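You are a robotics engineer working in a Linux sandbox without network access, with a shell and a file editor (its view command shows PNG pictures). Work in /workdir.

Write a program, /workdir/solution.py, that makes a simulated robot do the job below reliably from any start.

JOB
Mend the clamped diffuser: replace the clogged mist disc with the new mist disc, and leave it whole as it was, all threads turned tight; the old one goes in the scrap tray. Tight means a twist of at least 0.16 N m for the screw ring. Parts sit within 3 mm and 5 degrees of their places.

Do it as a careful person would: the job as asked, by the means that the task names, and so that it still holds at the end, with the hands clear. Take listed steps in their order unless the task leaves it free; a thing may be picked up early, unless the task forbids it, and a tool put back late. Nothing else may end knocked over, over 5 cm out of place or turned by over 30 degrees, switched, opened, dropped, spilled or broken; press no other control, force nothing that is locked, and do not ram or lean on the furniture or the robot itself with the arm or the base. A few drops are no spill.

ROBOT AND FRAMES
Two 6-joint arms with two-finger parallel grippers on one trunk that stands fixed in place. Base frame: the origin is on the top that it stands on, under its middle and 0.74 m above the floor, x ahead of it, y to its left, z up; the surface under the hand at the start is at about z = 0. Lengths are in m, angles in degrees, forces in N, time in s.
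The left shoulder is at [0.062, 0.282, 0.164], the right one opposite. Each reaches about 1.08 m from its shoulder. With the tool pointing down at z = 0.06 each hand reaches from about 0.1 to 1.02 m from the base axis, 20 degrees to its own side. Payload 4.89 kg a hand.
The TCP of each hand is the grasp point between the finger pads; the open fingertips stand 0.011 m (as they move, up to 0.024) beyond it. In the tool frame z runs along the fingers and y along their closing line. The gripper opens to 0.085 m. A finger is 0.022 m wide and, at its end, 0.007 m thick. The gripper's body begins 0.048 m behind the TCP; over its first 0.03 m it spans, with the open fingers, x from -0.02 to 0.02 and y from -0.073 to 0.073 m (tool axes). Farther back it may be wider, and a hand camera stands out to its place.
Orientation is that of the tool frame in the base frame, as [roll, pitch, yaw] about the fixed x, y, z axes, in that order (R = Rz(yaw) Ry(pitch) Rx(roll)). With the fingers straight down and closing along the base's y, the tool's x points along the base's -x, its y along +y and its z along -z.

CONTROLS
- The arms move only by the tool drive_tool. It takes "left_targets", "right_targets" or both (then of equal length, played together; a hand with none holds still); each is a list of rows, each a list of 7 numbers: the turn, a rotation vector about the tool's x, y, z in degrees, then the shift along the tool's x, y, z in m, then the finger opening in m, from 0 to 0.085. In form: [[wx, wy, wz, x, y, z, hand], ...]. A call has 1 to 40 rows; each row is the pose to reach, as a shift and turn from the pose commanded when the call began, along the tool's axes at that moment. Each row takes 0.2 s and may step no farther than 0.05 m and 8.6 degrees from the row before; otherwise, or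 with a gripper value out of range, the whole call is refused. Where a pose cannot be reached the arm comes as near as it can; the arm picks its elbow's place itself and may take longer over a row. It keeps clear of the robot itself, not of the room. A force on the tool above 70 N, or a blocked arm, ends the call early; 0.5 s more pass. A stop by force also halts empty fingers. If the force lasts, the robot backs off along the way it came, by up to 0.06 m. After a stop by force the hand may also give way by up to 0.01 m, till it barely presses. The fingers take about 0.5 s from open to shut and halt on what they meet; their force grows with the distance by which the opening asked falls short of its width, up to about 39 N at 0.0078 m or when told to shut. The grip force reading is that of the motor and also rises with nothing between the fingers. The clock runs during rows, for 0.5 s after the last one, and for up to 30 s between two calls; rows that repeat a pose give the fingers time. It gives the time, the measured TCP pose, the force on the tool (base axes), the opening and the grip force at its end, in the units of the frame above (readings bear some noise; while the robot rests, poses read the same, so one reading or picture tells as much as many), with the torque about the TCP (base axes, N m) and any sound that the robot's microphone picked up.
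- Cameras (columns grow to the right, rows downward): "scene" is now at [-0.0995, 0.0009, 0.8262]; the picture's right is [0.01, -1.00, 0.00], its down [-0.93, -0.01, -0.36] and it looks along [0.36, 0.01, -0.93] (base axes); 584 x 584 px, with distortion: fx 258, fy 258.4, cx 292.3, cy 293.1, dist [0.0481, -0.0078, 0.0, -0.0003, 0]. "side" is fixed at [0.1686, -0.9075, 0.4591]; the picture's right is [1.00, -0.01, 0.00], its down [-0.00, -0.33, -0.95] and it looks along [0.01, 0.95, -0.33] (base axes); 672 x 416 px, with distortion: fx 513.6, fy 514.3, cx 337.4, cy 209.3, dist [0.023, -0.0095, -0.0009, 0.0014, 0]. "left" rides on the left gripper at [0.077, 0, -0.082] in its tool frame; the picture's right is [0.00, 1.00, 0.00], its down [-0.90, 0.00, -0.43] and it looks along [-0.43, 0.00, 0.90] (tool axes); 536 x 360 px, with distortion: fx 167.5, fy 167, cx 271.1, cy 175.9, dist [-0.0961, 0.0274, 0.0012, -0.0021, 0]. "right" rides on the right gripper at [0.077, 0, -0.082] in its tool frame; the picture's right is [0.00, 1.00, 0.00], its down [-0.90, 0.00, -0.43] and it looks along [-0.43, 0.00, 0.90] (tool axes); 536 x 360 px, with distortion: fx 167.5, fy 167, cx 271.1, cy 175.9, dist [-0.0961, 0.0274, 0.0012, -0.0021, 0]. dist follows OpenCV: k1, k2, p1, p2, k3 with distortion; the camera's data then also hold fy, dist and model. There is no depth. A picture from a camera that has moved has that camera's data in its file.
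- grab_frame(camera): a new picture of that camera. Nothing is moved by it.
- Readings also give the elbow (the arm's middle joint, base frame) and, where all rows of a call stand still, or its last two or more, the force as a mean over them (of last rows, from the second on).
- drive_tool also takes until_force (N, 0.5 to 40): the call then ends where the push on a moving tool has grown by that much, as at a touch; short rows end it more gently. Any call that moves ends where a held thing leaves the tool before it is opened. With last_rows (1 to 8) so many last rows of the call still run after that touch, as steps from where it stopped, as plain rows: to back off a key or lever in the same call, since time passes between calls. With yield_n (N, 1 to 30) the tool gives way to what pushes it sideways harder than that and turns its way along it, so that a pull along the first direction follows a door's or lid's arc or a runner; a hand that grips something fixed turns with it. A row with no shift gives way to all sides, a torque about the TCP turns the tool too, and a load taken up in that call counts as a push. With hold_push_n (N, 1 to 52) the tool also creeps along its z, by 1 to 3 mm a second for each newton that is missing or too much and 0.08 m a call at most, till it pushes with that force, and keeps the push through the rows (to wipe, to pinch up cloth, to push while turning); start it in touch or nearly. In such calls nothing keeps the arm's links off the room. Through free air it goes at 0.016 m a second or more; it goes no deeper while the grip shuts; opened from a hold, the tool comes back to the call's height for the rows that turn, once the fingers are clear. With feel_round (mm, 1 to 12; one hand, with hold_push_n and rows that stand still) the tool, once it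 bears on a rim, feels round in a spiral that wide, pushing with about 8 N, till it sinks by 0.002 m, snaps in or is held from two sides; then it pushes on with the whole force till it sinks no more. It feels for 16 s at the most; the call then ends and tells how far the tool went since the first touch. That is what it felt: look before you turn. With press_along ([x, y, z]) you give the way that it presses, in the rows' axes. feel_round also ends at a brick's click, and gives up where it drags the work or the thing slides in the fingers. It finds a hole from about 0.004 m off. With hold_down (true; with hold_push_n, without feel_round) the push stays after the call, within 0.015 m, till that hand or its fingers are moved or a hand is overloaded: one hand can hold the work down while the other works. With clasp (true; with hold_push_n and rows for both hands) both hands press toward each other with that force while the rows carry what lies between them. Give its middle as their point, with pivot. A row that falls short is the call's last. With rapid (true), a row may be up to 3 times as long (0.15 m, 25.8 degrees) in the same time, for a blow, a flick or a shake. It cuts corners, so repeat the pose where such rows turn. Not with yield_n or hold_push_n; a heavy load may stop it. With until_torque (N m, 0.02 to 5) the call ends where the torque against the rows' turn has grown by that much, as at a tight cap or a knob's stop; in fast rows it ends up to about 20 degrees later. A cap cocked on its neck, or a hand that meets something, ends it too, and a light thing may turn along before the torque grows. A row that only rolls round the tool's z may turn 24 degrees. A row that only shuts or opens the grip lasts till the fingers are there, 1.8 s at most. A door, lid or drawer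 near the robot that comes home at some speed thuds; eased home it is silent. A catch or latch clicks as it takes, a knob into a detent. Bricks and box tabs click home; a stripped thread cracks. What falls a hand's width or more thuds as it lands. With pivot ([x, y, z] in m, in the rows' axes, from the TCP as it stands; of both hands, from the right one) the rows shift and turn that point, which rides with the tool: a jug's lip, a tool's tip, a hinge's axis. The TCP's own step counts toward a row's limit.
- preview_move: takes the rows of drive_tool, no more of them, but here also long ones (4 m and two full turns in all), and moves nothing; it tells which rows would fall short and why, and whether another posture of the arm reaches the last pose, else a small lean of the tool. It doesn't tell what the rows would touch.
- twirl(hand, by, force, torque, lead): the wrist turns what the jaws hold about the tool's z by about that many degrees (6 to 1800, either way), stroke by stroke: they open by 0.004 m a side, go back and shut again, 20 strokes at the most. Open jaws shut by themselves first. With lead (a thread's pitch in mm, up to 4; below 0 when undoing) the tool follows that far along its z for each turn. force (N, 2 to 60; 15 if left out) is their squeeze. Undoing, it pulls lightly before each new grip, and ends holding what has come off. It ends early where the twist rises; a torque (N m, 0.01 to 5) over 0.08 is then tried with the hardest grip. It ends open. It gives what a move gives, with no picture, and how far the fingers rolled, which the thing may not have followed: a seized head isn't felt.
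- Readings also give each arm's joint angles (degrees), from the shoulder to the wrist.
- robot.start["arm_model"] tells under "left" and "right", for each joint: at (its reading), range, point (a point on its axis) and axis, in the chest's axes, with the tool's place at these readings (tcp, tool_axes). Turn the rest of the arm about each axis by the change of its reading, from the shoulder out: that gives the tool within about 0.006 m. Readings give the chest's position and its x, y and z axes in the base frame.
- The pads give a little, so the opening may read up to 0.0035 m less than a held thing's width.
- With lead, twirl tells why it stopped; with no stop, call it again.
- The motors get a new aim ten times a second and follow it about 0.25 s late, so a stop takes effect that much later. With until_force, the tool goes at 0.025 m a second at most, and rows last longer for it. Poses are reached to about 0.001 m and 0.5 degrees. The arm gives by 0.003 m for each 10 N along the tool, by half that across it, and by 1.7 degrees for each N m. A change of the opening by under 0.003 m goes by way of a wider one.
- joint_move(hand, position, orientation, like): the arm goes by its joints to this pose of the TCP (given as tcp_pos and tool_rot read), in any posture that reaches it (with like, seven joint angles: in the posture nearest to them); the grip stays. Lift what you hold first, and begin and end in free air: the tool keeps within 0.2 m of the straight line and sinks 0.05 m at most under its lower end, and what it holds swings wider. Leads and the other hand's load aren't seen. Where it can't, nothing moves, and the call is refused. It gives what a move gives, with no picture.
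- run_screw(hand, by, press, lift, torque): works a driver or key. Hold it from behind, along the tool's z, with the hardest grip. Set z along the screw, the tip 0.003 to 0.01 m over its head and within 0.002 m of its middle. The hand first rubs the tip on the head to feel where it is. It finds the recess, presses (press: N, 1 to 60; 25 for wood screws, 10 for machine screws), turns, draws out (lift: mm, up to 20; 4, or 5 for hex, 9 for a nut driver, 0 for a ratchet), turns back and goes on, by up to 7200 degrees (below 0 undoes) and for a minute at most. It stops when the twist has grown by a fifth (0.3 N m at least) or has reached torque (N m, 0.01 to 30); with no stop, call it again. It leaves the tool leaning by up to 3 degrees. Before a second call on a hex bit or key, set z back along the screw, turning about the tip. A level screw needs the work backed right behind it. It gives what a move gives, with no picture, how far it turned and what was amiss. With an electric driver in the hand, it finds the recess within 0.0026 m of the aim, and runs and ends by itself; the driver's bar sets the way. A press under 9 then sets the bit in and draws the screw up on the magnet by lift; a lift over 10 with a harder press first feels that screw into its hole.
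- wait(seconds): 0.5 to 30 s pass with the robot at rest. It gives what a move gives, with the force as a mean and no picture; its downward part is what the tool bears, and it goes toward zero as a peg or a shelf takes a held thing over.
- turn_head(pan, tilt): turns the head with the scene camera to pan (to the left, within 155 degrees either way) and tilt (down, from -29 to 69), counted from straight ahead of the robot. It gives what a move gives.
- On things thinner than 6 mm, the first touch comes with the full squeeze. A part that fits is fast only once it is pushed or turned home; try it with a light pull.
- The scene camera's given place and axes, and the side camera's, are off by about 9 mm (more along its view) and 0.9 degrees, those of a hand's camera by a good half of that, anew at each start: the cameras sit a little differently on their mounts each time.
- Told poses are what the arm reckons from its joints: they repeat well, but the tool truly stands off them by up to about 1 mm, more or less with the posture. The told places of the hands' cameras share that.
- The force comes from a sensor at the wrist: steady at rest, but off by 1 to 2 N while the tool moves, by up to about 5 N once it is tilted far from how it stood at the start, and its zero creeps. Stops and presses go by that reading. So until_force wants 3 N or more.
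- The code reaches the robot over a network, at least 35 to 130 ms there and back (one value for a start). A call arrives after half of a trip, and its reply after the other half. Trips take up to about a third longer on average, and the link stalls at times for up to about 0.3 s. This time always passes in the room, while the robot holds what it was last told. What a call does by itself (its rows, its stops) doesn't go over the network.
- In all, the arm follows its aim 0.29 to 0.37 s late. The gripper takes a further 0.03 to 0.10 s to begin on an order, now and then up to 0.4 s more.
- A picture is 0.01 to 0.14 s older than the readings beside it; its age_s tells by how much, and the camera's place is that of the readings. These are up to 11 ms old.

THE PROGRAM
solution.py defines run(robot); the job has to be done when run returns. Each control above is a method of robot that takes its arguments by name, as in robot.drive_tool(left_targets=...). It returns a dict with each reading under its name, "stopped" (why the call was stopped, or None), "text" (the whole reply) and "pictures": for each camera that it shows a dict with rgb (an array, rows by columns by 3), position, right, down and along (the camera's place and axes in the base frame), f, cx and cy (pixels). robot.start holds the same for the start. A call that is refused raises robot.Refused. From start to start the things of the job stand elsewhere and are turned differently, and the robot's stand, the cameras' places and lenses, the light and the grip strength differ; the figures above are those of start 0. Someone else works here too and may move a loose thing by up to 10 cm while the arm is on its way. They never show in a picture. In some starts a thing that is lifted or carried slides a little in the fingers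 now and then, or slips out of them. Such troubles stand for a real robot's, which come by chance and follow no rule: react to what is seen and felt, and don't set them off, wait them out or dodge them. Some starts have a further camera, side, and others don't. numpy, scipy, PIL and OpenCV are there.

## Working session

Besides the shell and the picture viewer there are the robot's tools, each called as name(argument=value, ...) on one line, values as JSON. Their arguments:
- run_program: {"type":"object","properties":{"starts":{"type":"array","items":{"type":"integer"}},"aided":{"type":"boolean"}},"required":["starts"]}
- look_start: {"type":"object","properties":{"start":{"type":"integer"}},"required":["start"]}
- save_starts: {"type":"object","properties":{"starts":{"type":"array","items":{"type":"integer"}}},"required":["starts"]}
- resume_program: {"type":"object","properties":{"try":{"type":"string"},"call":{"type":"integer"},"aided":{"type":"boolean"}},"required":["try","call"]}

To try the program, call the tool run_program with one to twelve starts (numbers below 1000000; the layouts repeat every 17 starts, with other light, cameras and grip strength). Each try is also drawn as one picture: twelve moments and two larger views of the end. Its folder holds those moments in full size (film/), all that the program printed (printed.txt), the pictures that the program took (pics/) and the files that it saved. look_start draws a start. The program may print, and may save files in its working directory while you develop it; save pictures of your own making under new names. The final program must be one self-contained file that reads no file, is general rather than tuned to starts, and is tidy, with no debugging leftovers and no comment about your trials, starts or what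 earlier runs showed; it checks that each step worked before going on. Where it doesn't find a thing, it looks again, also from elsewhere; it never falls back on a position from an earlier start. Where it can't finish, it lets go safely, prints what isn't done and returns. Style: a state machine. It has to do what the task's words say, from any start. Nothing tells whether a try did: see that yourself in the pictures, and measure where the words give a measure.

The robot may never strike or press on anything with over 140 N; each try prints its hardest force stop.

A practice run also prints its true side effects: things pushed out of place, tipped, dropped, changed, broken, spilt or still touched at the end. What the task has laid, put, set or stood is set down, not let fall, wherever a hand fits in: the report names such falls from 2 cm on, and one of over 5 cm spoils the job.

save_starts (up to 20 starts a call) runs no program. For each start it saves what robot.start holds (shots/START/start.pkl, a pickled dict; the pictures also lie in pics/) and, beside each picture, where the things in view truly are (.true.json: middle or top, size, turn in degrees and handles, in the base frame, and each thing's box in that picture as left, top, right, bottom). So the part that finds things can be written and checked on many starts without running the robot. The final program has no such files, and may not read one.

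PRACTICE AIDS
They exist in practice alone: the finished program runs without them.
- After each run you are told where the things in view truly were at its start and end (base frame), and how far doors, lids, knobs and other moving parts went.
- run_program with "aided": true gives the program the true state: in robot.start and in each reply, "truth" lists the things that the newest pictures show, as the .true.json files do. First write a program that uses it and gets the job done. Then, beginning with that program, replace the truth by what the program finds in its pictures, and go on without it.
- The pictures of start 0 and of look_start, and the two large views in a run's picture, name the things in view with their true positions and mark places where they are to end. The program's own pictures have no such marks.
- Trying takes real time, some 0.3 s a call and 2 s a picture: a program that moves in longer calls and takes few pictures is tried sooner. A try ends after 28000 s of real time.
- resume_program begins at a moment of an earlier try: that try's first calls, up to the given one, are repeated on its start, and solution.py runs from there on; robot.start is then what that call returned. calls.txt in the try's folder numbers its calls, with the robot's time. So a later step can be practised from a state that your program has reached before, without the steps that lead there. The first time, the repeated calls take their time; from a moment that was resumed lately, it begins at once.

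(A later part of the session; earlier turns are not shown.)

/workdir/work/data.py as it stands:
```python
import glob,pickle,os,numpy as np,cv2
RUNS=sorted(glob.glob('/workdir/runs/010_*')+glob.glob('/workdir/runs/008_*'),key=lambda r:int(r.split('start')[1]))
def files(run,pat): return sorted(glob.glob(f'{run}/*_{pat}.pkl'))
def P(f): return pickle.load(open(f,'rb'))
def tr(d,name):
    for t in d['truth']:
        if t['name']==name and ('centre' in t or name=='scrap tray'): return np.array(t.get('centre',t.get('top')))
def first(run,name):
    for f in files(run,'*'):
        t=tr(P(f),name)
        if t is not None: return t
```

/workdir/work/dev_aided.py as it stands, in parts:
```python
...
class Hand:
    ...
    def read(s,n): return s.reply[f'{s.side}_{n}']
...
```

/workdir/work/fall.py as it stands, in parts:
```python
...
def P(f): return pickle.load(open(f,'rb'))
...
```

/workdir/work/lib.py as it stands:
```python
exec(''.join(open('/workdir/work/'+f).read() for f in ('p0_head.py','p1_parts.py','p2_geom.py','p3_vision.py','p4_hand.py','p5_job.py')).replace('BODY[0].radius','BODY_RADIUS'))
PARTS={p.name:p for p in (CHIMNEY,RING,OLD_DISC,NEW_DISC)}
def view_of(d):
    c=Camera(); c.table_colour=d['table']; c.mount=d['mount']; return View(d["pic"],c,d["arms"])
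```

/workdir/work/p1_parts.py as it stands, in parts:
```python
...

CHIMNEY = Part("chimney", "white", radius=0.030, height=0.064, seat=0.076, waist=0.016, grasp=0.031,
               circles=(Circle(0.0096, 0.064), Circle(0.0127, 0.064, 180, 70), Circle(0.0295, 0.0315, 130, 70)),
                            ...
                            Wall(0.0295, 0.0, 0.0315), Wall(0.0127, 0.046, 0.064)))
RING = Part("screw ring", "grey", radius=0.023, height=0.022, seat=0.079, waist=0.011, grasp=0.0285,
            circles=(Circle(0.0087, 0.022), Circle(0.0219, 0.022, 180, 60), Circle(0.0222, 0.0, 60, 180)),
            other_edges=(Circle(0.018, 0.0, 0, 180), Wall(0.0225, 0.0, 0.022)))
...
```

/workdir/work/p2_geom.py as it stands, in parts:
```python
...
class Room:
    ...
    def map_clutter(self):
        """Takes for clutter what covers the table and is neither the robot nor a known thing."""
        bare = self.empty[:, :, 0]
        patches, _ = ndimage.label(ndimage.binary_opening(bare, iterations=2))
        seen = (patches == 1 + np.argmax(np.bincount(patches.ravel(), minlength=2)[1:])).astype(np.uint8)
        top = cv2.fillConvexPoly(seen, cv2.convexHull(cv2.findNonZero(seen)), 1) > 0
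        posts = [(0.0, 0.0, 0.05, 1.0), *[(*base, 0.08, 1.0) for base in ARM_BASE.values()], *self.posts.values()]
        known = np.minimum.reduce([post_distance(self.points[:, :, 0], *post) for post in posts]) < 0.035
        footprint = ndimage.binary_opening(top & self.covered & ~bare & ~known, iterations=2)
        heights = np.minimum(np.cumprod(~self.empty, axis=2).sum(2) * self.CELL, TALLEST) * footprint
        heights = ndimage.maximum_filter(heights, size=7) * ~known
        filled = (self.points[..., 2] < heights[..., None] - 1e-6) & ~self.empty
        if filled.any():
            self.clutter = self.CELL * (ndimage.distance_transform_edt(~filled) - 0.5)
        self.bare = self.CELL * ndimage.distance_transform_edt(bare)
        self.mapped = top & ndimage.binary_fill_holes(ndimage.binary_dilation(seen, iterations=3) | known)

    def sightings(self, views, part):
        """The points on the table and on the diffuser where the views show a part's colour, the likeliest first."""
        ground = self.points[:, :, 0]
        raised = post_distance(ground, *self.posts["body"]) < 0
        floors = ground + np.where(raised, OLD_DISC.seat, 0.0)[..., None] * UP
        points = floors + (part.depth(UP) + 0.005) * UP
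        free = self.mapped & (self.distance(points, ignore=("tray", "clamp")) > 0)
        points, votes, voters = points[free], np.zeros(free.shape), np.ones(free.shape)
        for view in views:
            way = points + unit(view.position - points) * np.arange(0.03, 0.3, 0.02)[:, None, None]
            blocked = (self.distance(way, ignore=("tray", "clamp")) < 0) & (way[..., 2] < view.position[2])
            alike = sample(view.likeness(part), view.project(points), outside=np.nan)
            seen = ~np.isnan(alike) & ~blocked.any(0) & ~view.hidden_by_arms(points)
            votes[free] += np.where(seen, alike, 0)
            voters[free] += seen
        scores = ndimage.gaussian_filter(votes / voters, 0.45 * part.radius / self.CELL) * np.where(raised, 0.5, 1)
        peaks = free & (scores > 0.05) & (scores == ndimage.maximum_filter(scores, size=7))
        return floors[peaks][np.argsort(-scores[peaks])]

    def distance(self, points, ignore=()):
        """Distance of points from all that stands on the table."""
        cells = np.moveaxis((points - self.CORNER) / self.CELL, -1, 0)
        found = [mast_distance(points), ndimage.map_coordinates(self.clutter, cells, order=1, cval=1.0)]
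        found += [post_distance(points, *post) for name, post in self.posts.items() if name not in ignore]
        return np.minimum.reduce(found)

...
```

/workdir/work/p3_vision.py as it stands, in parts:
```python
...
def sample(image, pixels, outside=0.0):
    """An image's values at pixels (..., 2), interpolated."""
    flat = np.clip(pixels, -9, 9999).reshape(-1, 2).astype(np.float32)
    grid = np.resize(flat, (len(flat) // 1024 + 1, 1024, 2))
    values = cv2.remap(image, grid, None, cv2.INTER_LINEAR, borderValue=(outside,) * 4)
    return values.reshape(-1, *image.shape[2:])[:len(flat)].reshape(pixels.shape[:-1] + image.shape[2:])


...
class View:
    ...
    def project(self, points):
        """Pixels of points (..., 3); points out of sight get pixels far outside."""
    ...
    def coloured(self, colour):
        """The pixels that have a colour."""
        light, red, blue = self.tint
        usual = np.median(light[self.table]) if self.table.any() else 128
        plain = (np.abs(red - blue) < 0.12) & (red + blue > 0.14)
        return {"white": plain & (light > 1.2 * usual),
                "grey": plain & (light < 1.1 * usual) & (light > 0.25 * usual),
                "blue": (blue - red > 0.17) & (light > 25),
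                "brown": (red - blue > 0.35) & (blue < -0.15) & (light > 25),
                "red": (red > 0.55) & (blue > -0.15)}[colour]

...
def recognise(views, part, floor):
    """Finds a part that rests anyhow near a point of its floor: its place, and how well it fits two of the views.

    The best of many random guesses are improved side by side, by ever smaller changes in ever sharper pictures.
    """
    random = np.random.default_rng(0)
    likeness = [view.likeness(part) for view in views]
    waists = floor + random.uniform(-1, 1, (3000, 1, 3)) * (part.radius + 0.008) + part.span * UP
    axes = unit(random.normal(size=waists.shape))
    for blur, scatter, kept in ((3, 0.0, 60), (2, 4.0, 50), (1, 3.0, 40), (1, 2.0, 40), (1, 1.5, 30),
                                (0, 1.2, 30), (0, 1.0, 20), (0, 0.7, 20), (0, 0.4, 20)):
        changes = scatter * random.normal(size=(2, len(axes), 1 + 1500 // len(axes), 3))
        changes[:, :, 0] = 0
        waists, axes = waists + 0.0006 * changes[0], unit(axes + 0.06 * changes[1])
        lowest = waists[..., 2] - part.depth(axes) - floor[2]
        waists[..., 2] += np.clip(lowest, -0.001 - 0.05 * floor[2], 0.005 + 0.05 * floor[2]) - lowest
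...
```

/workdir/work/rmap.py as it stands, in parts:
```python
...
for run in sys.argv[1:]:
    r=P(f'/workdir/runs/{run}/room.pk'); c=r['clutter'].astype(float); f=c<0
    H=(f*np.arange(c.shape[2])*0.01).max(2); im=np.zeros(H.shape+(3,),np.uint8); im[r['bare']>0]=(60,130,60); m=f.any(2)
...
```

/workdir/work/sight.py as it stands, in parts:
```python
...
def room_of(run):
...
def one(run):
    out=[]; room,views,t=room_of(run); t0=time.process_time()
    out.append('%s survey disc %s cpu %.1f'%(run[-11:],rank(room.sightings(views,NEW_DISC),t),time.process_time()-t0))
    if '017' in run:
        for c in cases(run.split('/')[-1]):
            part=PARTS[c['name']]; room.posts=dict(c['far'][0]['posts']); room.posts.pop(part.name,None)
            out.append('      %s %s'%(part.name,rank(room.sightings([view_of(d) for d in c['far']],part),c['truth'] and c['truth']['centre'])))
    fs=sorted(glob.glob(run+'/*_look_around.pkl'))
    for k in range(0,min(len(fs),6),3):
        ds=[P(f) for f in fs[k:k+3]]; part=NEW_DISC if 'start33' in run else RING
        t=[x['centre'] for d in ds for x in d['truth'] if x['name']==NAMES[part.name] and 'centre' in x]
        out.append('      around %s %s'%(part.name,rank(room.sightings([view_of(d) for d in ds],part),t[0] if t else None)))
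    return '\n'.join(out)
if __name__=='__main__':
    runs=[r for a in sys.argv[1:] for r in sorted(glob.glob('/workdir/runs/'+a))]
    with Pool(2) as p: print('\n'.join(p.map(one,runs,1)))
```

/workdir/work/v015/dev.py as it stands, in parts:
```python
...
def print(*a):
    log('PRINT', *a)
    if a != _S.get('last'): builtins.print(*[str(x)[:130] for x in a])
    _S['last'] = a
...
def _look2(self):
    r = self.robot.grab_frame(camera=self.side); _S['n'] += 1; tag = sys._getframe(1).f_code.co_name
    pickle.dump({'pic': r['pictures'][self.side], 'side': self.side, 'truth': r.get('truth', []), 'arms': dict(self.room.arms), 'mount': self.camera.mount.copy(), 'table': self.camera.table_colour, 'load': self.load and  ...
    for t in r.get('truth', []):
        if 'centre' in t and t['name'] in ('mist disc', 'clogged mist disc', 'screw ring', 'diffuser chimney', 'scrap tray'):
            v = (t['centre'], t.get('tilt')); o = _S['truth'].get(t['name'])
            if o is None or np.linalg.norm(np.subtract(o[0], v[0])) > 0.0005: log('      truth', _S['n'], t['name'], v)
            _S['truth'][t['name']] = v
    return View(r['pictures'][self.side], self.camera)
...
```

View /workdir/work/v.png

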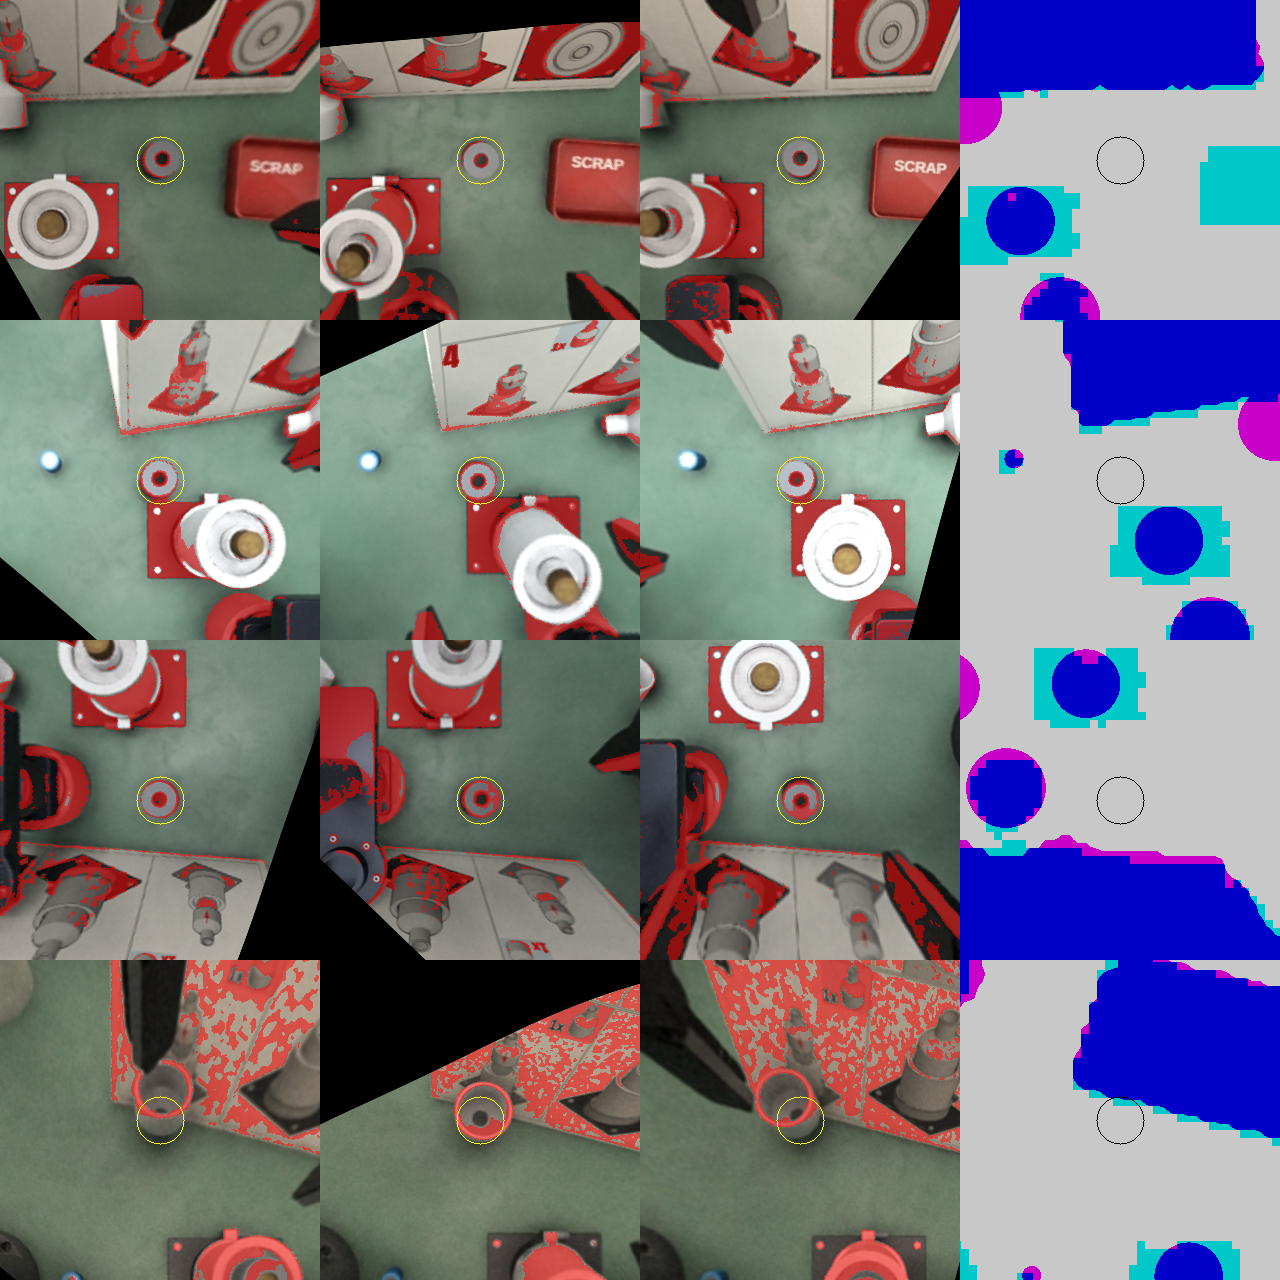

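```bash
cd /workdir/work; python3 - <<'E'
s=open('p3_vision.py').read()
s=s.replace('''        plain = (np.abs(red - blue) < 0.12) & (red + blue > 0.14)
        return {"white": plain & (light > 1.2 * usual),
                "grey": plain & (light < 1.1 * usual) & (light > 0.25 * usual),
''','''        return {"white": (np.abs(red - blue) < 0.12) & (red + blue > 0.14) & (light > 1.2 * usual),
                "plain": (np.abs(red - blue) < 0.2) & (red + blue > 0.1) & (light > 0.25 * usual),
''')
open('p3_vision.py','w').write(s)
s=open('p1_parts.py').read()
s=s.replace('"chimney", "white"','"chimney", "plain"').replace('"screw ring", "grey"','"screw ring", "plain"')
open('p1_parts.py','w').write(s)
s=open('p2_geom.py').read()
s=s.replace('''        self.mapped = top & ndimage.binary_fill_holes(ndimage.binary_dilation(seen, iterations=3) | known)
''','''        self.mapped = (ndimage.binary_fill_holes(ndimage.binary_dilation(seen, iterations=3) | known)
                       & ndimage.binary_erosion(top, iterations=8))
''')
a=s.index("        scores = ndimage.gaussian_filter(votes"); b=s.index("    def distance")
s=s[:a]+'''        trust = np.select([raised, self.bare > 0], [0.35, 1.0], 0.25 if part.colour == "plain" else 1.0)
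        scores = ndimage.gaussian_filter(np.maximum(votes / voters, 0) * trust, 0.45 * part.radius / self.CELL)
        peaks = free & (scores > 0.04) & (scores == ndimage.maximum_filter(scores, size=7))
        return floors[peaks][np.argsort(-scores[peaks])]

'''+s[b:]
open('p2_geom.py','w').write(s)
E
OMP_NUM_THREADS=1 python3 sight.py '017_*' '015_*'
```

```text
/017_start0 survey disc rank 0 of 1, off 4 mm  cpu 0.4
      chimney rank 0 of 7, off 13 mm 
      screw ring rank 0 of 9, off 9 mm 
      clogged disc rank 0 of 4, off 8 mm 
      new disc rank 0 of 2, off 4 mm 
/017_start1 survey disc rank 0 of 1, off 3 mm  cpu 0.3
      chimney rank 0 of 6, off 18 mm   <<< true [0.327 0.165 0.03 ] best [[0.31 0.16 0.  ]]
      screw ring rank 0 of 9, off 17 mm   <<< true [0.197 0.08  0.011] best [[0.18 0.08 0.  ]]
      clogged disc rank 0 of 1, off 2 mm 
      new disc rank 0 of 1, off 6 mm 
017_start12 survey disc rank 0 of 1, off 10 mm  cpu 0.4
      new disc rank 0 of 1, off 9 mm 
/017_start2 survey disc rank 0 of 1, off 11 mm  cpu 0.3
      new disc rank 0 of 1, off 1 mm 
017_start27 survey disc rank 0 of 2, off 9 mm  cpu 0.3
      chimney rank 0 of 8, off 11 mm 
      screw ring rank 0 of 11, off 12 mm 
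      clogged disc rank 0 of 1, off 5 mm 
      new disc rank 0 of 2, off 6 mm 
017_start28 survey disc rank 0 of 1, off 3 mm  cpu 0.3
      new disc rank 0 of 1, off 4 mm 
/017_start3 survey disc rank 0 of 1, off 17 mm   <<< true [0.063 0.298 0.009] best [[0.08 0.3  0.  ]] cpu 0.4
      chimney rank 0 of 10, off 5 mm 
      screw ring rank 0 of 9, off 5 mm 
      clogged disc rank 0 of 3, off 92 mm   <<< true [0.229 0.132 0.009] best [[0.23 0.04 0.  ]]
      new disc rank 0 of 1, off 11 mm 
/017_start4 survey disc rank 0 of 0, off 9000 mm   <<< true [ 0.264 -0.387  0.009] best [] cpu 0.3
      chimney rank 0 of 6, off 4 mm 
      screw ring rank 0 of 7, off 4 mm 
      clogged disc rank 0 of 3, off 4 mm 
      new disc rank 0 of 1, off 4 mm 
/017_start5 survey disc rank 0 of 1, off 7 mm  cpu 0.4
/017_start6 survey disc rank 0 of 1, off 9 mm  cpu 0.3
      chimney rank 0 of 9, off 9 mm 
      screw ring rank 0 of 7, off 8 mm 
      clogged disc rank 0 of 1, off 3 mm 
      new disc rank 0 of 1, off 4 mm 
/017_start7 survey disc rank 0 of 1, off 9 mm  cpu 0.3
      new disc rank 0 of 1, off 4 mm 
/017_start9 survey disc rank 0 of 1, off 1 mm  cpu 0.4
      chimney rank 0 of 8, off 17 mm   <<< true [0.126 0.079 0.027] best [[0.14 0.07 0.  ]]
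      screw ring rank 0 of 6, off 6 mm 
      clogged disc rank 0 of 0, off 9000 mm   <<< true [ 1.682  1.921 -0.728] best []
      new disc rank 0 of 1, off 4 mm 
015_start29 survey disc rank 0 of 1, off 10 mm  cpu 0.4
015_start30 survey disc rank 0 of 1, off 8 mm  cpu 0.4
015_start31 survey disc rank 0 of 1, off 13 mm  cpu 0.4
015_start32 survey disc rank 0 of 1, off 1 mm  cpu 0.4
015_start33 survey disc rank 0 of 1, off 4 mm  cpu 0.3
      around new disc rank 0 of 1, off 11 mm 
      around new disc rank 0 of 0, off 9000 mm   <<< true [0.119 0.049 0.089] best []
015_start34 survey disc rank 0 of 1, off 12 mm  cpu 0.4
015_start35 survey disc rank 0 of 1, off 9 mm  cpu 0.4
015_start36 survey disc rank 0 of 1, off 11 mm  cpu 0.2
      around screw ring rank 1 of 14, off 1 mm   <<< true [0.199 0.09  0.011] best [[-0.01  0.12  0.  ]]
      around screw ring rank 8 of 15, off 70 mm   <<< true [0.199 0.09  0.011] best [[-0.01  0.12  0.  ]]
015_start37 survey disc rank 0 of 1, off 9 mm  cpu 0.4
015_start38 survey disc rank 0 of 0, off 9000 mm   <<< true [ 0.264 -0.387  0.009] best [] cpu 0.3
      around screw ring rank 9 of 10, off 23 mm   <<< true [ 0.243 -0.037  0.011] best [[ 0.21 -0.2   0.  ]]
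015_start39 survey disc rank 0 of 1, off 11 mm  cpu 0.4
      around screw ring rank 10 of 13, off 0 mm   <<< true [0.07 0.15 0.09] best [[0.23 0.12 0.  ]]
015_start40 survey disc rank 0 of 1, off 9 mm  cpu 0.4
      around screw ring rank 1 of 13, off 4 mm   <<< true [-0.008  0.136  0.011] best [[ 0.22 -0.06  0.  ]]
      around screw ring rank 0 of 15, off 4 mm 
```

```bash
cd /workdir/work; sed -i 's/binary_erosion(top, iterations=8)/binary_erosion(top, iterations=5)/' p2_geom.py; sed -i 's/(part.radius + 0.008) + part.span/(part.radius + 0.012) + part.span/' p3_vision.py
cat > sight3.py <<'E'
from sight import *
import lib,inspect as I
src=open('p2_geom.py').read(); a=src.index('    def sightings'); b=src.index('    def distance')
import textwrap; exec(textwrap.dedent(src[a:b]).replace('return floors[peaks][np.argsort(-scores[peaks])]','return floors[peaks][np.argsort(-scores[peaks])],np.sort(scores[peaks])[::-1],scores'))
rows=[]
for run,k in (('015_start36',0),('015_start38',0),('015_start39',0),('015_start40',0)):
    run='/workdir/runs/'+run; room,_,_=room_of(run); room.posts=P(run+'/room.pk')['posts']; room.posts.pop('screw ring',None)
    ds=[P(f) for f in sorted(glob.glob(run+'/*_look_around.pkl'))[k:k+3]]
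    for n in list(room.posts):
        if n=='chimney':
            c=[x['centre'] for d in ds for x in d['truth'] if x['name']=='diffuser chimney' and 'centre' in x]
            if c: room.posts[n]=(*c[0][:2],0.03,0.064)
    t=np.array([x['centre'] for d in ds for x in d['truth'] if x['name']=='screw ring' and 'centre' in x][-1])
    f,s,sc=sightings(room,[view_of(d) for d in ds],RING); print(run,t,np.c_[f,s][:6].round(2).tolist())
    ims=[]; g=np.linspace(-.2,.2,320); X=np.stack(np.meshgrid(t[0]-g,t[1]-g,[0.016],indexing='ij'),-1)[:,:,0]
    for d in ds:
        v=view_of(d); im=sample(v.rgb,v.project(X))[:,:,::-1].copy(); cv2.circle(im,(160,160),24,(0,255,255),1); ims.append(im)
    while len(ims)<3: ims.append(ims[0]*0)
    ij=np.clip(np.round((X[...,:2]-room.CORNER[:2])/0.01).astype(int),0,[119,159])
    m=np.stack([sc[ij[...,0],ij[...,1]]*400.]*3,-1); cv2.circle(m,(160,160),24,(0,255,255),1)
    rows.append(np.hstack(ims+[m]))
cv2.imwrite('v.png',np.clip(np.vstack(rows),0,255).astype(np.uint8))
E
OMP_NUM_THREADS=1 python3 sight3.py
```

```text
/workdir/runs/015_start36 [0.199 0.09  0.011] [[0.2, 0.09, 0.0, 0.58], [0.29, 0.02, 0.0, 0.28], [0.45, 0.44, 0.0, 0.24], [0.27, -0.08, 0.0, 0.23], [0.31, 0.14, 0.0, 0.22], [0.34, 0.29, 0.0, 0.2]]
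/workdir/runs/015_start38 [ 0.243 -0.037  0.011] [[0.24, -0.04, 0.0, 0.57], [0.12, -0.21, 0.0, 0.47], [0.12, -0.12, 0.0, 0.4], [0.04, -0.03, 0.0, 0.28], [-0.07, -0.24, 0.0, 0.23], [-0.06, -0.13, 0.0, 0.19]]
/workdir/runs/015_start39 [0.07 0.15 0.09] [[0.23, 0.12, 0.0, 0.37], [0.42, -0.32, 0.0, 0.36], [0.22, 0.07, 0.0, 0.34], [0.02, 0.11, 0.0, 0.34], [0.24, 0.19, 0.0, 0.33], [0.21, 0.01, 0.0, 0.33]]
/workdir/runs/015_start40 [-0.008  0.136  0.011] [[-0.01, 0.14, 0.0, 0.53], [0.17, 0.06, 0.0, 0.28], [0.29, -0.02, 0.0, 0.27], [0.27, 0.09, 0.0, 0.27], [0.26, 0.13, 0.0, 0.26], [0.14, -0.02, 0.0, 0.26]]
```

View /workdir/work/v.png

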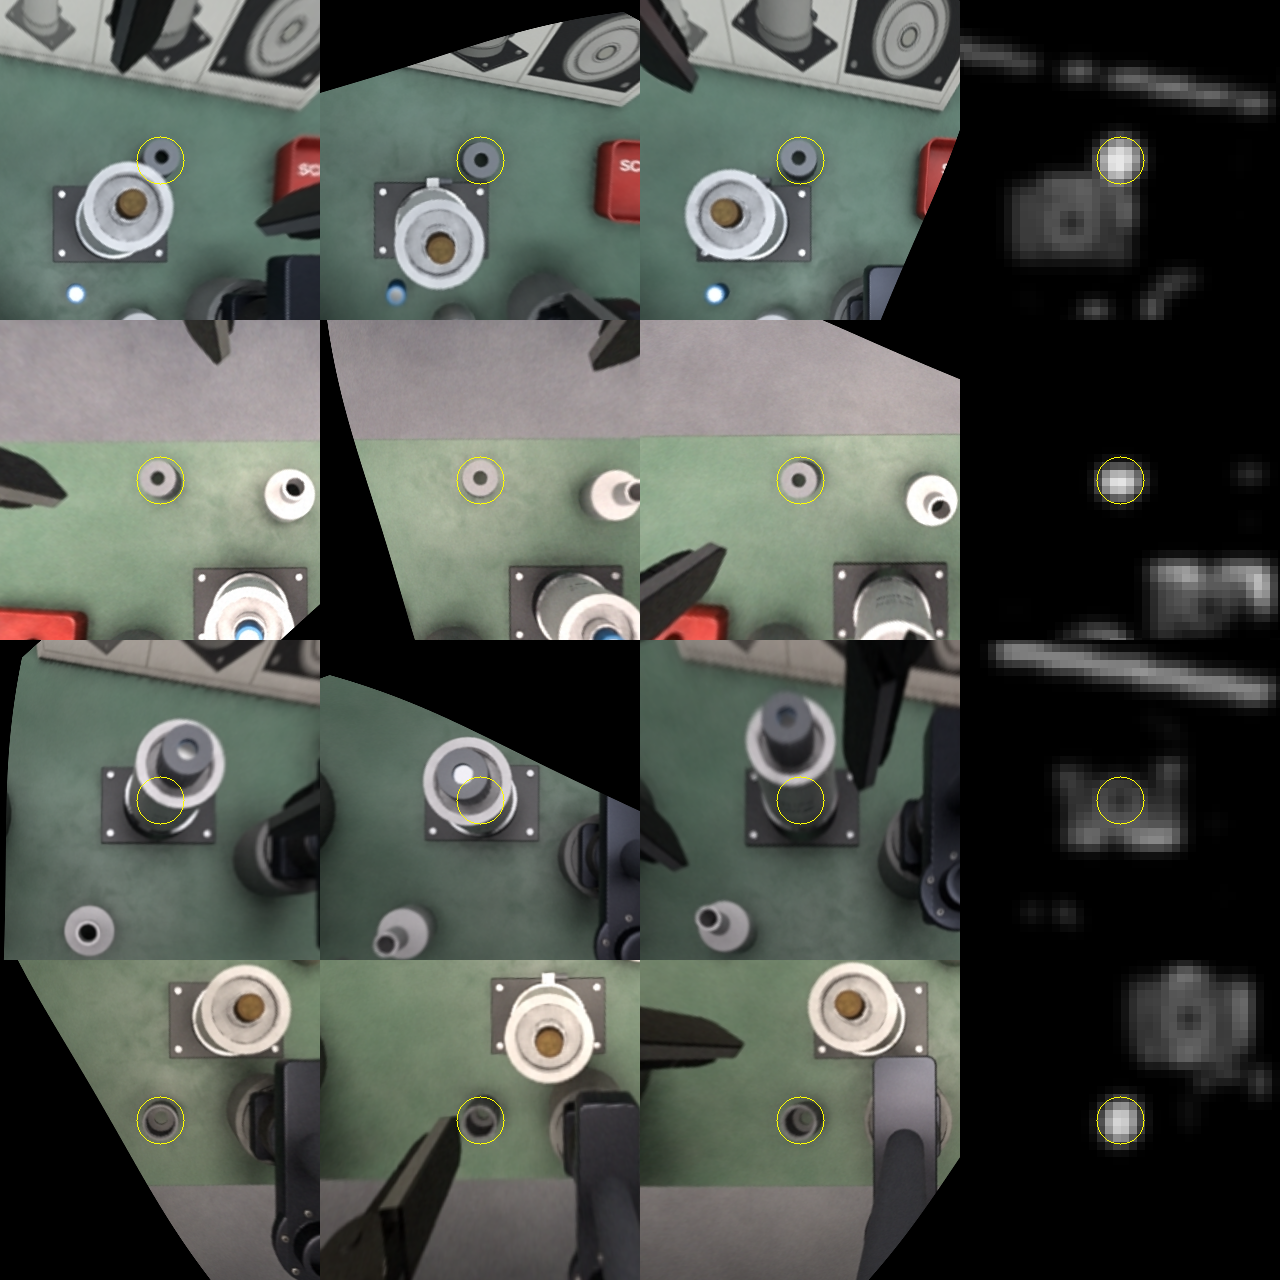

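```bash
cd /workdir/runs; grep -n -B12 -A12 "search" 015_start39/log.txt | cut -c1-200 | head -70; echo ------; tail -22 017_start5/log.txt | cut -c1-220; cat 017_start5/printed.txt | head
```

```text
64-  416 set_on_ring  () -> tighten_ring cpu1.2
65-  416 choose_grasp  (screw ring, [0.0702 0.1501 0.0849]) -> [ 0.0702  0.1501  0.1134 92.2     0.    ] cpu0.1
66-  424    locate 38 see [0.0697 0.15   0.0849] d [-0.5 -0.1  0. ] q0.72
67-  506    stop left [0.0703, 0.1498, 0.11] [0.4, 0.0, 0.4] 0.068 the twist at the wrist rose to the torque asked for 1092.0 
68-  520    stop left [0.0703, 0.1499, 0.1107] [0.3, -0.5, 0.5] 0.0685 the twist at the wrist rose to the torque asked for 5.0 
69-  524       truth 39 screw ring ([0.07, 0.15, 0.09], 0)
70-  528    locate 40 inspect [0.0704 0.1499 0.0786] d [ 0.2 -0.1 -4.4] q0.68
71-  528 inspect  (screw ring) -> [ 0.0002 -0.0001 -0.0004] cpu0.3
72-  528 tighten_ring  () -> replace_chimney cpu0.7
73-  528 choose_grasp  (chimney, [-0.08  0.14  0.  ]) -> [ -0.08     0.14     0.031  -46.2021   0.    ] cpu0.2
74-  532       truth 41 diffuser chimney ([-0.094, 0.238, 0.032], 0)
75-  532    locate 41 see [-0.0563  0.1148  0.    ] d [ 23.7 -25.2   0. ] q0.05
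76:  551 search  (chimney) -> ([-0.0916  0.2338  0.    ]) cpu0.2
77-  562 choose_grasp  (chimney, [-0.0916  0.2338  0.    ]) -> [ -0.0916   0.2338   0.031  -46.2021   0.    ] cpu0.7
78-  577    locate 45 see [-0.0916  0.2377  0.    ] d [0.  3.9 0. ] q0.90
79-  583    locate 46 see [-0.0921  0.2375  0.    ] d [-0.4 -0.2  0. ] q0.80
80-  591       truth 47 diffuser chimney ([0.07, 0.149, 0.147], 1)
81-  591    locate 47 watch_load [0.073  0.149  0.1145] d [ 0.4 -1.3 -2.3] q0.46
82-  598    stop right [0.0715, 0.1508, 0.1088] [0.7, -0.3, 0.8] 0.0587 stopped in row 18 (right hand): touch  
83-  600    stop right [0.0715, 0.1509, 0.1089] [0.7, -0.6, 0.3] 0.0587 stopped in row 3 (right hand): touch  
84-  600       truth 48 diffuser chimney ([0.069, 0.15, 0.108], 0)
85-  600    locate 48 watch_load [0.0722 0.1497 0.0761] d [-0.   0.   0.6] q0.71
86-  609    locate 50 inspect [0.0715 0.1499 0.0773] d [-0.4  0.2 -2.7] q0.80
87-  609 inspect  (chimney) -> [-0.0004  0.0002  0.0013] cpu0.5
88-  609 replace_chimney  () -> None cpu2.9
------
  153 choose_grasp  (new disc, [0.1332 0.3143 0.    ]) -> [  0.1331   0.3092   0.033   88.8419 -12.    ] cpu4.0
  162       truth 20 mist disc ([0.132, 0.247, 0.009], 0)
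  162    locate 20 see [0.1181 0.3386 0.    ] d [-15.2  24.3   0. ] q0.14
  173 choose_grasp  (new disc, [ 0.5599 -0.3789  0.    ]) -> [  0.5599  -0.3789   0.0335 -10.7991   0.    ] cpu0.4
  176    stop right [0.5613, -0.3789, 0.1075] [-0.2, -0.3, 3.0] 0.0451 stopped in row 11 (right hand): the force on the tool passed its limit at 70 N (the readings are from after the stop)  
  176 Traceback (most recent call last):
  File "solution.py", line 1207, in run
    job.take(NEW_DISC, job.diffuser + 0.2 * UP); drop(NEW_DISC, False)
    ~~~~~~~~^^^^^^^^^^^^^^^^^^^^^^^^^^^^^^^^^^^
  File "solution.py", line 883, in take
    self.lift(part, self.reach(part))
                    ~~~~~~~~~~^^^^^^
  File "solution.py", line 861, in reach
    elif (foot := self.approach(part, self.places[part][0])) is not None:
                  ~~~~~~~~~~~~~^^^^^^^^^^^^^^^^^^^^^^^^^^^^
  File "solution.py", line 836, in approach
    hand.travel(hover_pose(part, pose))
    ~~~~~~~~~~~^^^^^^^^^^^^^^^^^^^^^^^^
  File "solution.py", line 592, in travel
    raise Trouble(f"the {self.side} arm found no way through")
<run_path>.Trouble: the right arm found no way through

chimney  None
lution.py", line 592, in travel
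    raise Trouble(f"the {self.side} arm found no way through")
<run_path>.Trouble: the right arm found no way through
```

View /workdir/runs/017_start5/film.png

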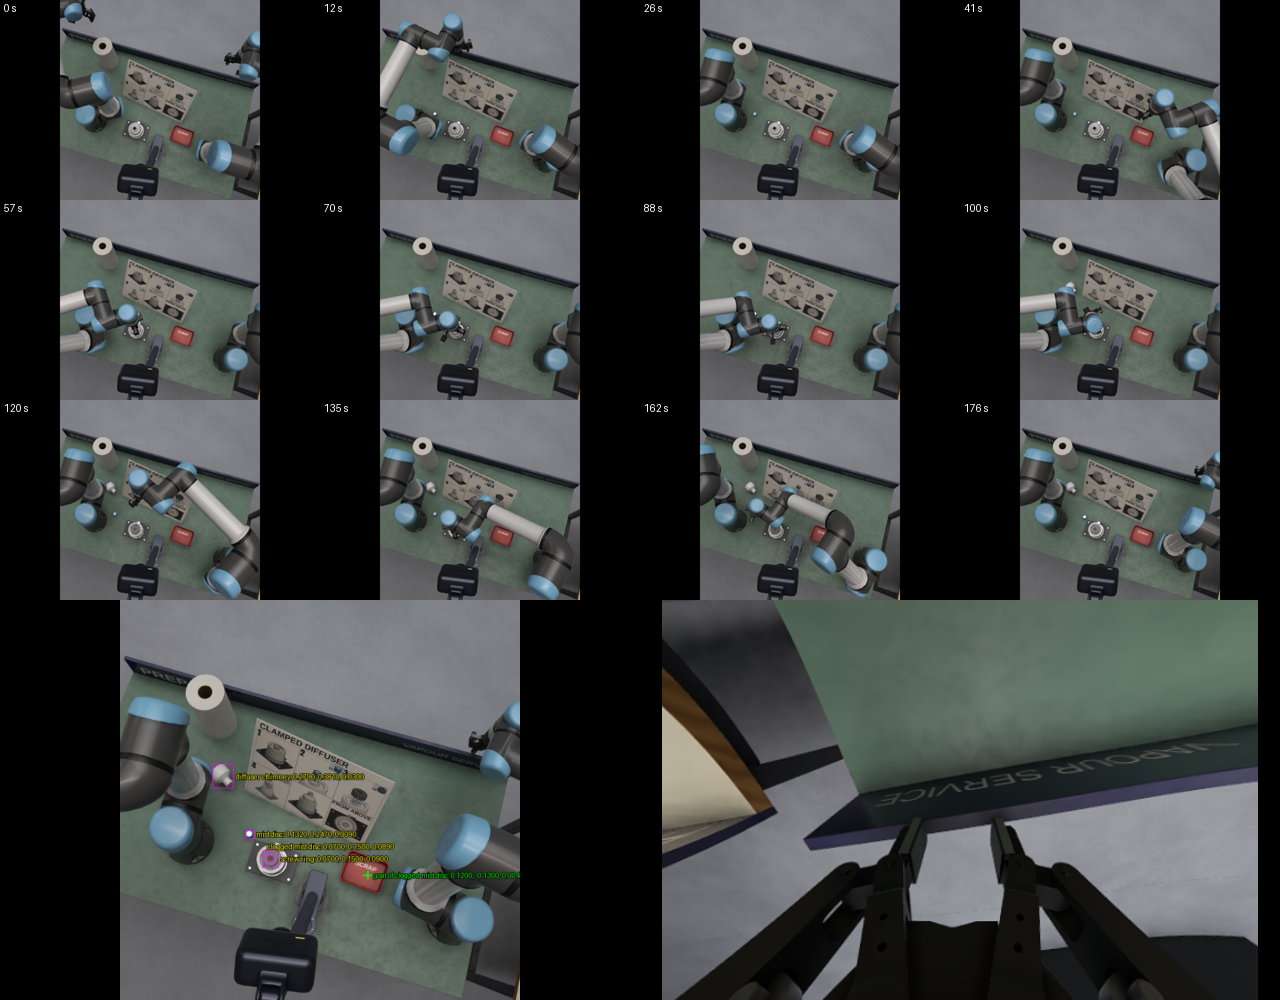

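```bash
cd /workdir/runs; tail -32 015_start40/log.txt | cut -c1-220; cat ../work/dry.py; cat ../work/rmap.py
```

```text
  229 choose_grasp  (screw ring, [0.1192 0.05   0.085 ]) -> [ 0.1192  0.05    0.1135 -0.999   0.    ] cpu0.1
  235       truth 16 screw ring ([-0.008, 0.136, 0.011], 180)
  235    locate 16 see [0.1074 0.0526 0.085 ] d [-11.7   2.6   0. ] q0.38
  253 search  (screw ring) -> ([-0.0099  0.1358  0.    ], [ 0.358  -0.2344  0.    ], [0.0799 0.2858 0.    ]) cpu0.1
  253 choose_grasp  (screw ring, [-0.0099  0.1358  0.    ]) -> [ -0.0099   0.1358   0.0285 -31.5734   0.    ] cpu0.2
  259    locate 20 see [-0.0143  0.141   0.    ] d [-4.4  5.2  0. ] q0.32
  259 choose_grasp  (screw ring, [ 0.358  -0.2344  0.    ]) -> [   0.355    -0.2408    0.027  -114.7752   24.    ] cpu0.3
  266    locate 21 see [ 0.356  -0.2198  0.    ] d [-2.  14.6  0. ] q0.16
  290    locate 22 calibrate [0.1234 0.0542 0.    ] d [4.2 4.2 0. ] q0.93
  306    calib [0.1207 0.0509 0.    ] q0.80 [-1.6 -2.6 -1.1 -4.7 -9.7 -1.2]
  306 choose_grasp  (screw ring, [0.0799 0.2858 0.    ]) -> [  0.0802   0.2787   0.027   92.4491 -24.    ] cpu7.6
  316    locate 27 see [0.075  0.2875 0.    ] d [-4.8  1.7  0. ] q0.10
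  321 search (screw ring) TROUBLE the left arm found no way through
  321 remove_ring () TROUBLE the left arm found no way through
  321 PRINT While unscrewing the ring: the left arm found no way through.
  341 search  (screw ring) -> ([-0.0077  0.1366  0.    ], [0.0068 0.0245 0.    ]) cpu0.8
  341 choose_grasp (screw ring, [-0.0077  0.1366  0.    ]) TROUBLE the left arm found no way through
  341 remove_ring () TROUBLE the left arm found no way through
  341 PRINT While unscrewing the ring: the left arm found no way through.
  344 choose_grasp (screw ring, [-0.0077  0.1366  0.    ]) TROUBLE the left arm found no way through
  344 remove_ring () TROUBLE the left arm found no way through
  344 PRINT While unscrewing the ring: the left arm found no way through.
  346 choose_grasp (screw ring, [-0.0077  0.1366  0.    ]) TROUBLE the left arm found no way through
  346 remove_ring () TROUBLE the left arm found no way through
  346 PRINT While unscrewing the ring: the left arm found no way through.
  346 choose_grasp (screw ring, [-0.0077  0.1366  0.    ]) TROUBLE the left arm found no way through
  346 remove_ring () TROUBLE the left arm found no way through
  346 PRINT While unscrewing the ring: the left arm found no way through.
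  346 choose_grasp (screw ring, [-0.0077  0.1366  0.    ]) TROUBLE the left arm found no way through
  346 remove_ring () TROUBLE the left arm found no way through
  346 PRINT While unscrewing the ring: the left arm found no way through.
  357 PRINT Not done: unscrewing the ring; putting the clogged disc in the scrap tray; putting in the new disc; setting the ring on its thread; tightening the ring; putting back the chimney.
from data import *
import time,sys
exec(''.join(open(f).read() for f in ('p0_head.py','p1_parts.py','p2_geom.py','p3_vision.py','p4_hand.py','p5_job.py')))
np.set_printoptions(precision=3,suppress=True,linewidth=220)
class Stub:
    Refused=KeyError
    def __init__(s,i): s.start=P(f'/workdir/shots/{i}/start.pkl')
def travel(self,goal):
    t=time.time(); c=self.room.route(self.side,self.pose,goal,self.opening,self.load)
    if c is None: raise Trouble(f'no way {self.side} {self.pose} {goal}')
    if len(c)>3 or time.time()-t>1: print('      route',len(c),c[1],'%.1fs'%(time.time()-t))
    self.outward=None; self.pose=goal; self.position=goal[:3]; self.room.arms[self.side]=goal
Hand.travel=travel
def cal(self):
    w=self.wrists_round(0.18,4); h=self.hand
    h.travel(upright(h.side,self.diffuser+0.25*UP))
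    g=self.room.clearance(h.side,[upright(h.side,self.diffuser+0.18*UP,x) for x in w],WIDE_OPEN,ignore=self.beneath(self.diffuser))
    print('   cal',h.side,w,g.min().round(3))
    for x in w: h.travel(upright(h.side,self.diffuser+0.18*UP,x))
    h.diffuser=self.diffuser
Job.calibrate=cal
def setup(run):
    job=Job(Stub(int(run.split('start')[1]))); views=[]
    for s,h in job.hands.items():
        ds=[P(f) for f in files(run,'survey?')]; ds=[d for d in ds if d['side']==s]; vs=[View(d['pic'],h.camera) for d in ds]; h.camera.learn_table(vs)
        for v,d in zip(vs,ds):
            h.note(d['read']); job.room.carve(v,{s:h.pose,OTHER[s]:resting_pose(OTHER[s],20 if s=='left' else 95)})
        views+=vs
    for s,h in job.hands.items(): h.pose=job.room.arms[s]=resting_pose(s,95); h.outward=95
    X=first(run,'diffuser chimney')*[1,1,0]; job.note_diffuser(X); job.note_tray(first(run,'scrap tray')*[1,1,0]); D=first(run,'mist disc')*[1,1,0]; job.note_place(NEW_DISC,D); job.note_place(CHIMNEY,X+0.076*UP); job.room.map_clutter()
    job.favour(CHIMNEY,X+0.076*UP); job.note_place(RING,X+0.079*UP); job.note_place(OLD_DISC,X+0.08*UP)
    return job,X,D
if __name__=='__main__':
  for run in RUNS:
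    job,X,D=setup(run); print(run[-7:],X[:2],D[:2]); o=''
    try:
        job.use(job.favoured)
        for part in (CHIMNEY,RING,OLD_DISC):
            t=time.time(); p=job.choose_grasp(part,X+part.seat*UP); h=job.hand; o+=f' {part.name} {h.side[0]} m{job.roomiest(h.side,part,X+part.seat*UP)[1]:.3f}'
            h.travel(shifted(p,0.04*UP)); h.load=part; job.room.posts.pop(part.name)
            if part is OLD_DISC: f=job.tray; p,m=job.roomiest(h.side,part,f); o+=f' tray m{m:.3f}'
            else: f,p=job.free_spot(); o+=f' ->{f[:2]}'
            h.travel(shifted(p,0.016*UP)); h.load=None; job.note_place(part,f); h.travel(hover_pose(part,p))
        p=job.choose_grasp(NEW_DISC,D); h=job.hand; h.opening=0.042; h.travel(hover_pose(NEW_DISC,p))
        o+=f' NEW {h.side} out{job.hands[OTHER[h.side]].outward} {p[3:]} gap{job.room.clearance(h.side,p,0.042,ignore=["new disc"])[0]:.3f} at seat {job.roomiest(h.side,NEW_DISC,X+0.08*UP)[1]:.3f}'
    except Trouble as e: o+=' TROUBLE '+str(e)
    print('  ',o)
from data import *; import sys,re
ims=[]
for run in sys.argv[1:]:
    r=P(f'/workdir/runs/{run}/room.pk'); c=r['clutter'].astype(float); f=c<0
    H=(f*np.arange(c.shape[2])*0.01).max(2); im=np.zeros(H.shape+(3,),np.uint8); im[r['bare']>0]=(60,130,60); m=f.any(2)
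    im[m]=cv2.applyColorMap((H/0.3*255).astype(np.uint8),cv2.COLORMAP_JET)[m]; S=3.5
    im=cv2.resize(im,None,fx=S,fy=S,interpolation=cv2.INTER_NEAREST)
    px=lambda p:tuple(((np.array(p[:2])-[-0.5,-0.8])[::-1]/0.01*S+S/2).astype(int).tolist())
    for x,y,rad,t in r['posts'].values(): cv2.circle(im,px((x,y)),int(rad*100*S),(255,255,255),1)
    tt={t['name']:t for f in files('/workdir/runs/'+run,'survey')[:8] for t in P(f)['truth']}
    if 'leaflet' in tt:
        a=np.radians(tt['leaflet']['yaw']); c=np.array(tt['leaflet']['centre'][:2]); u=np.array([np.cos(a),np.sin(a)]); v=np.array([-u[1],u[0]])
        cv2.polylines(im,[np.array([px(c+i*0.21*u+j*0.097*v) for i,j in((1,1),(1,-1),(-1,-1),(-1,1))])],True,(255,255,255),1)
    cv2.putText(im,run,(3,15),0,0.5,(255,255,255)); ims.append(im)
if len(ims)%2: ims.append(ims[0]*0)
cv2.imwrite('v.png',np.vstack([np.hstack(ims[i:i+2]) for i in range(0,len(ims),2)]))
```

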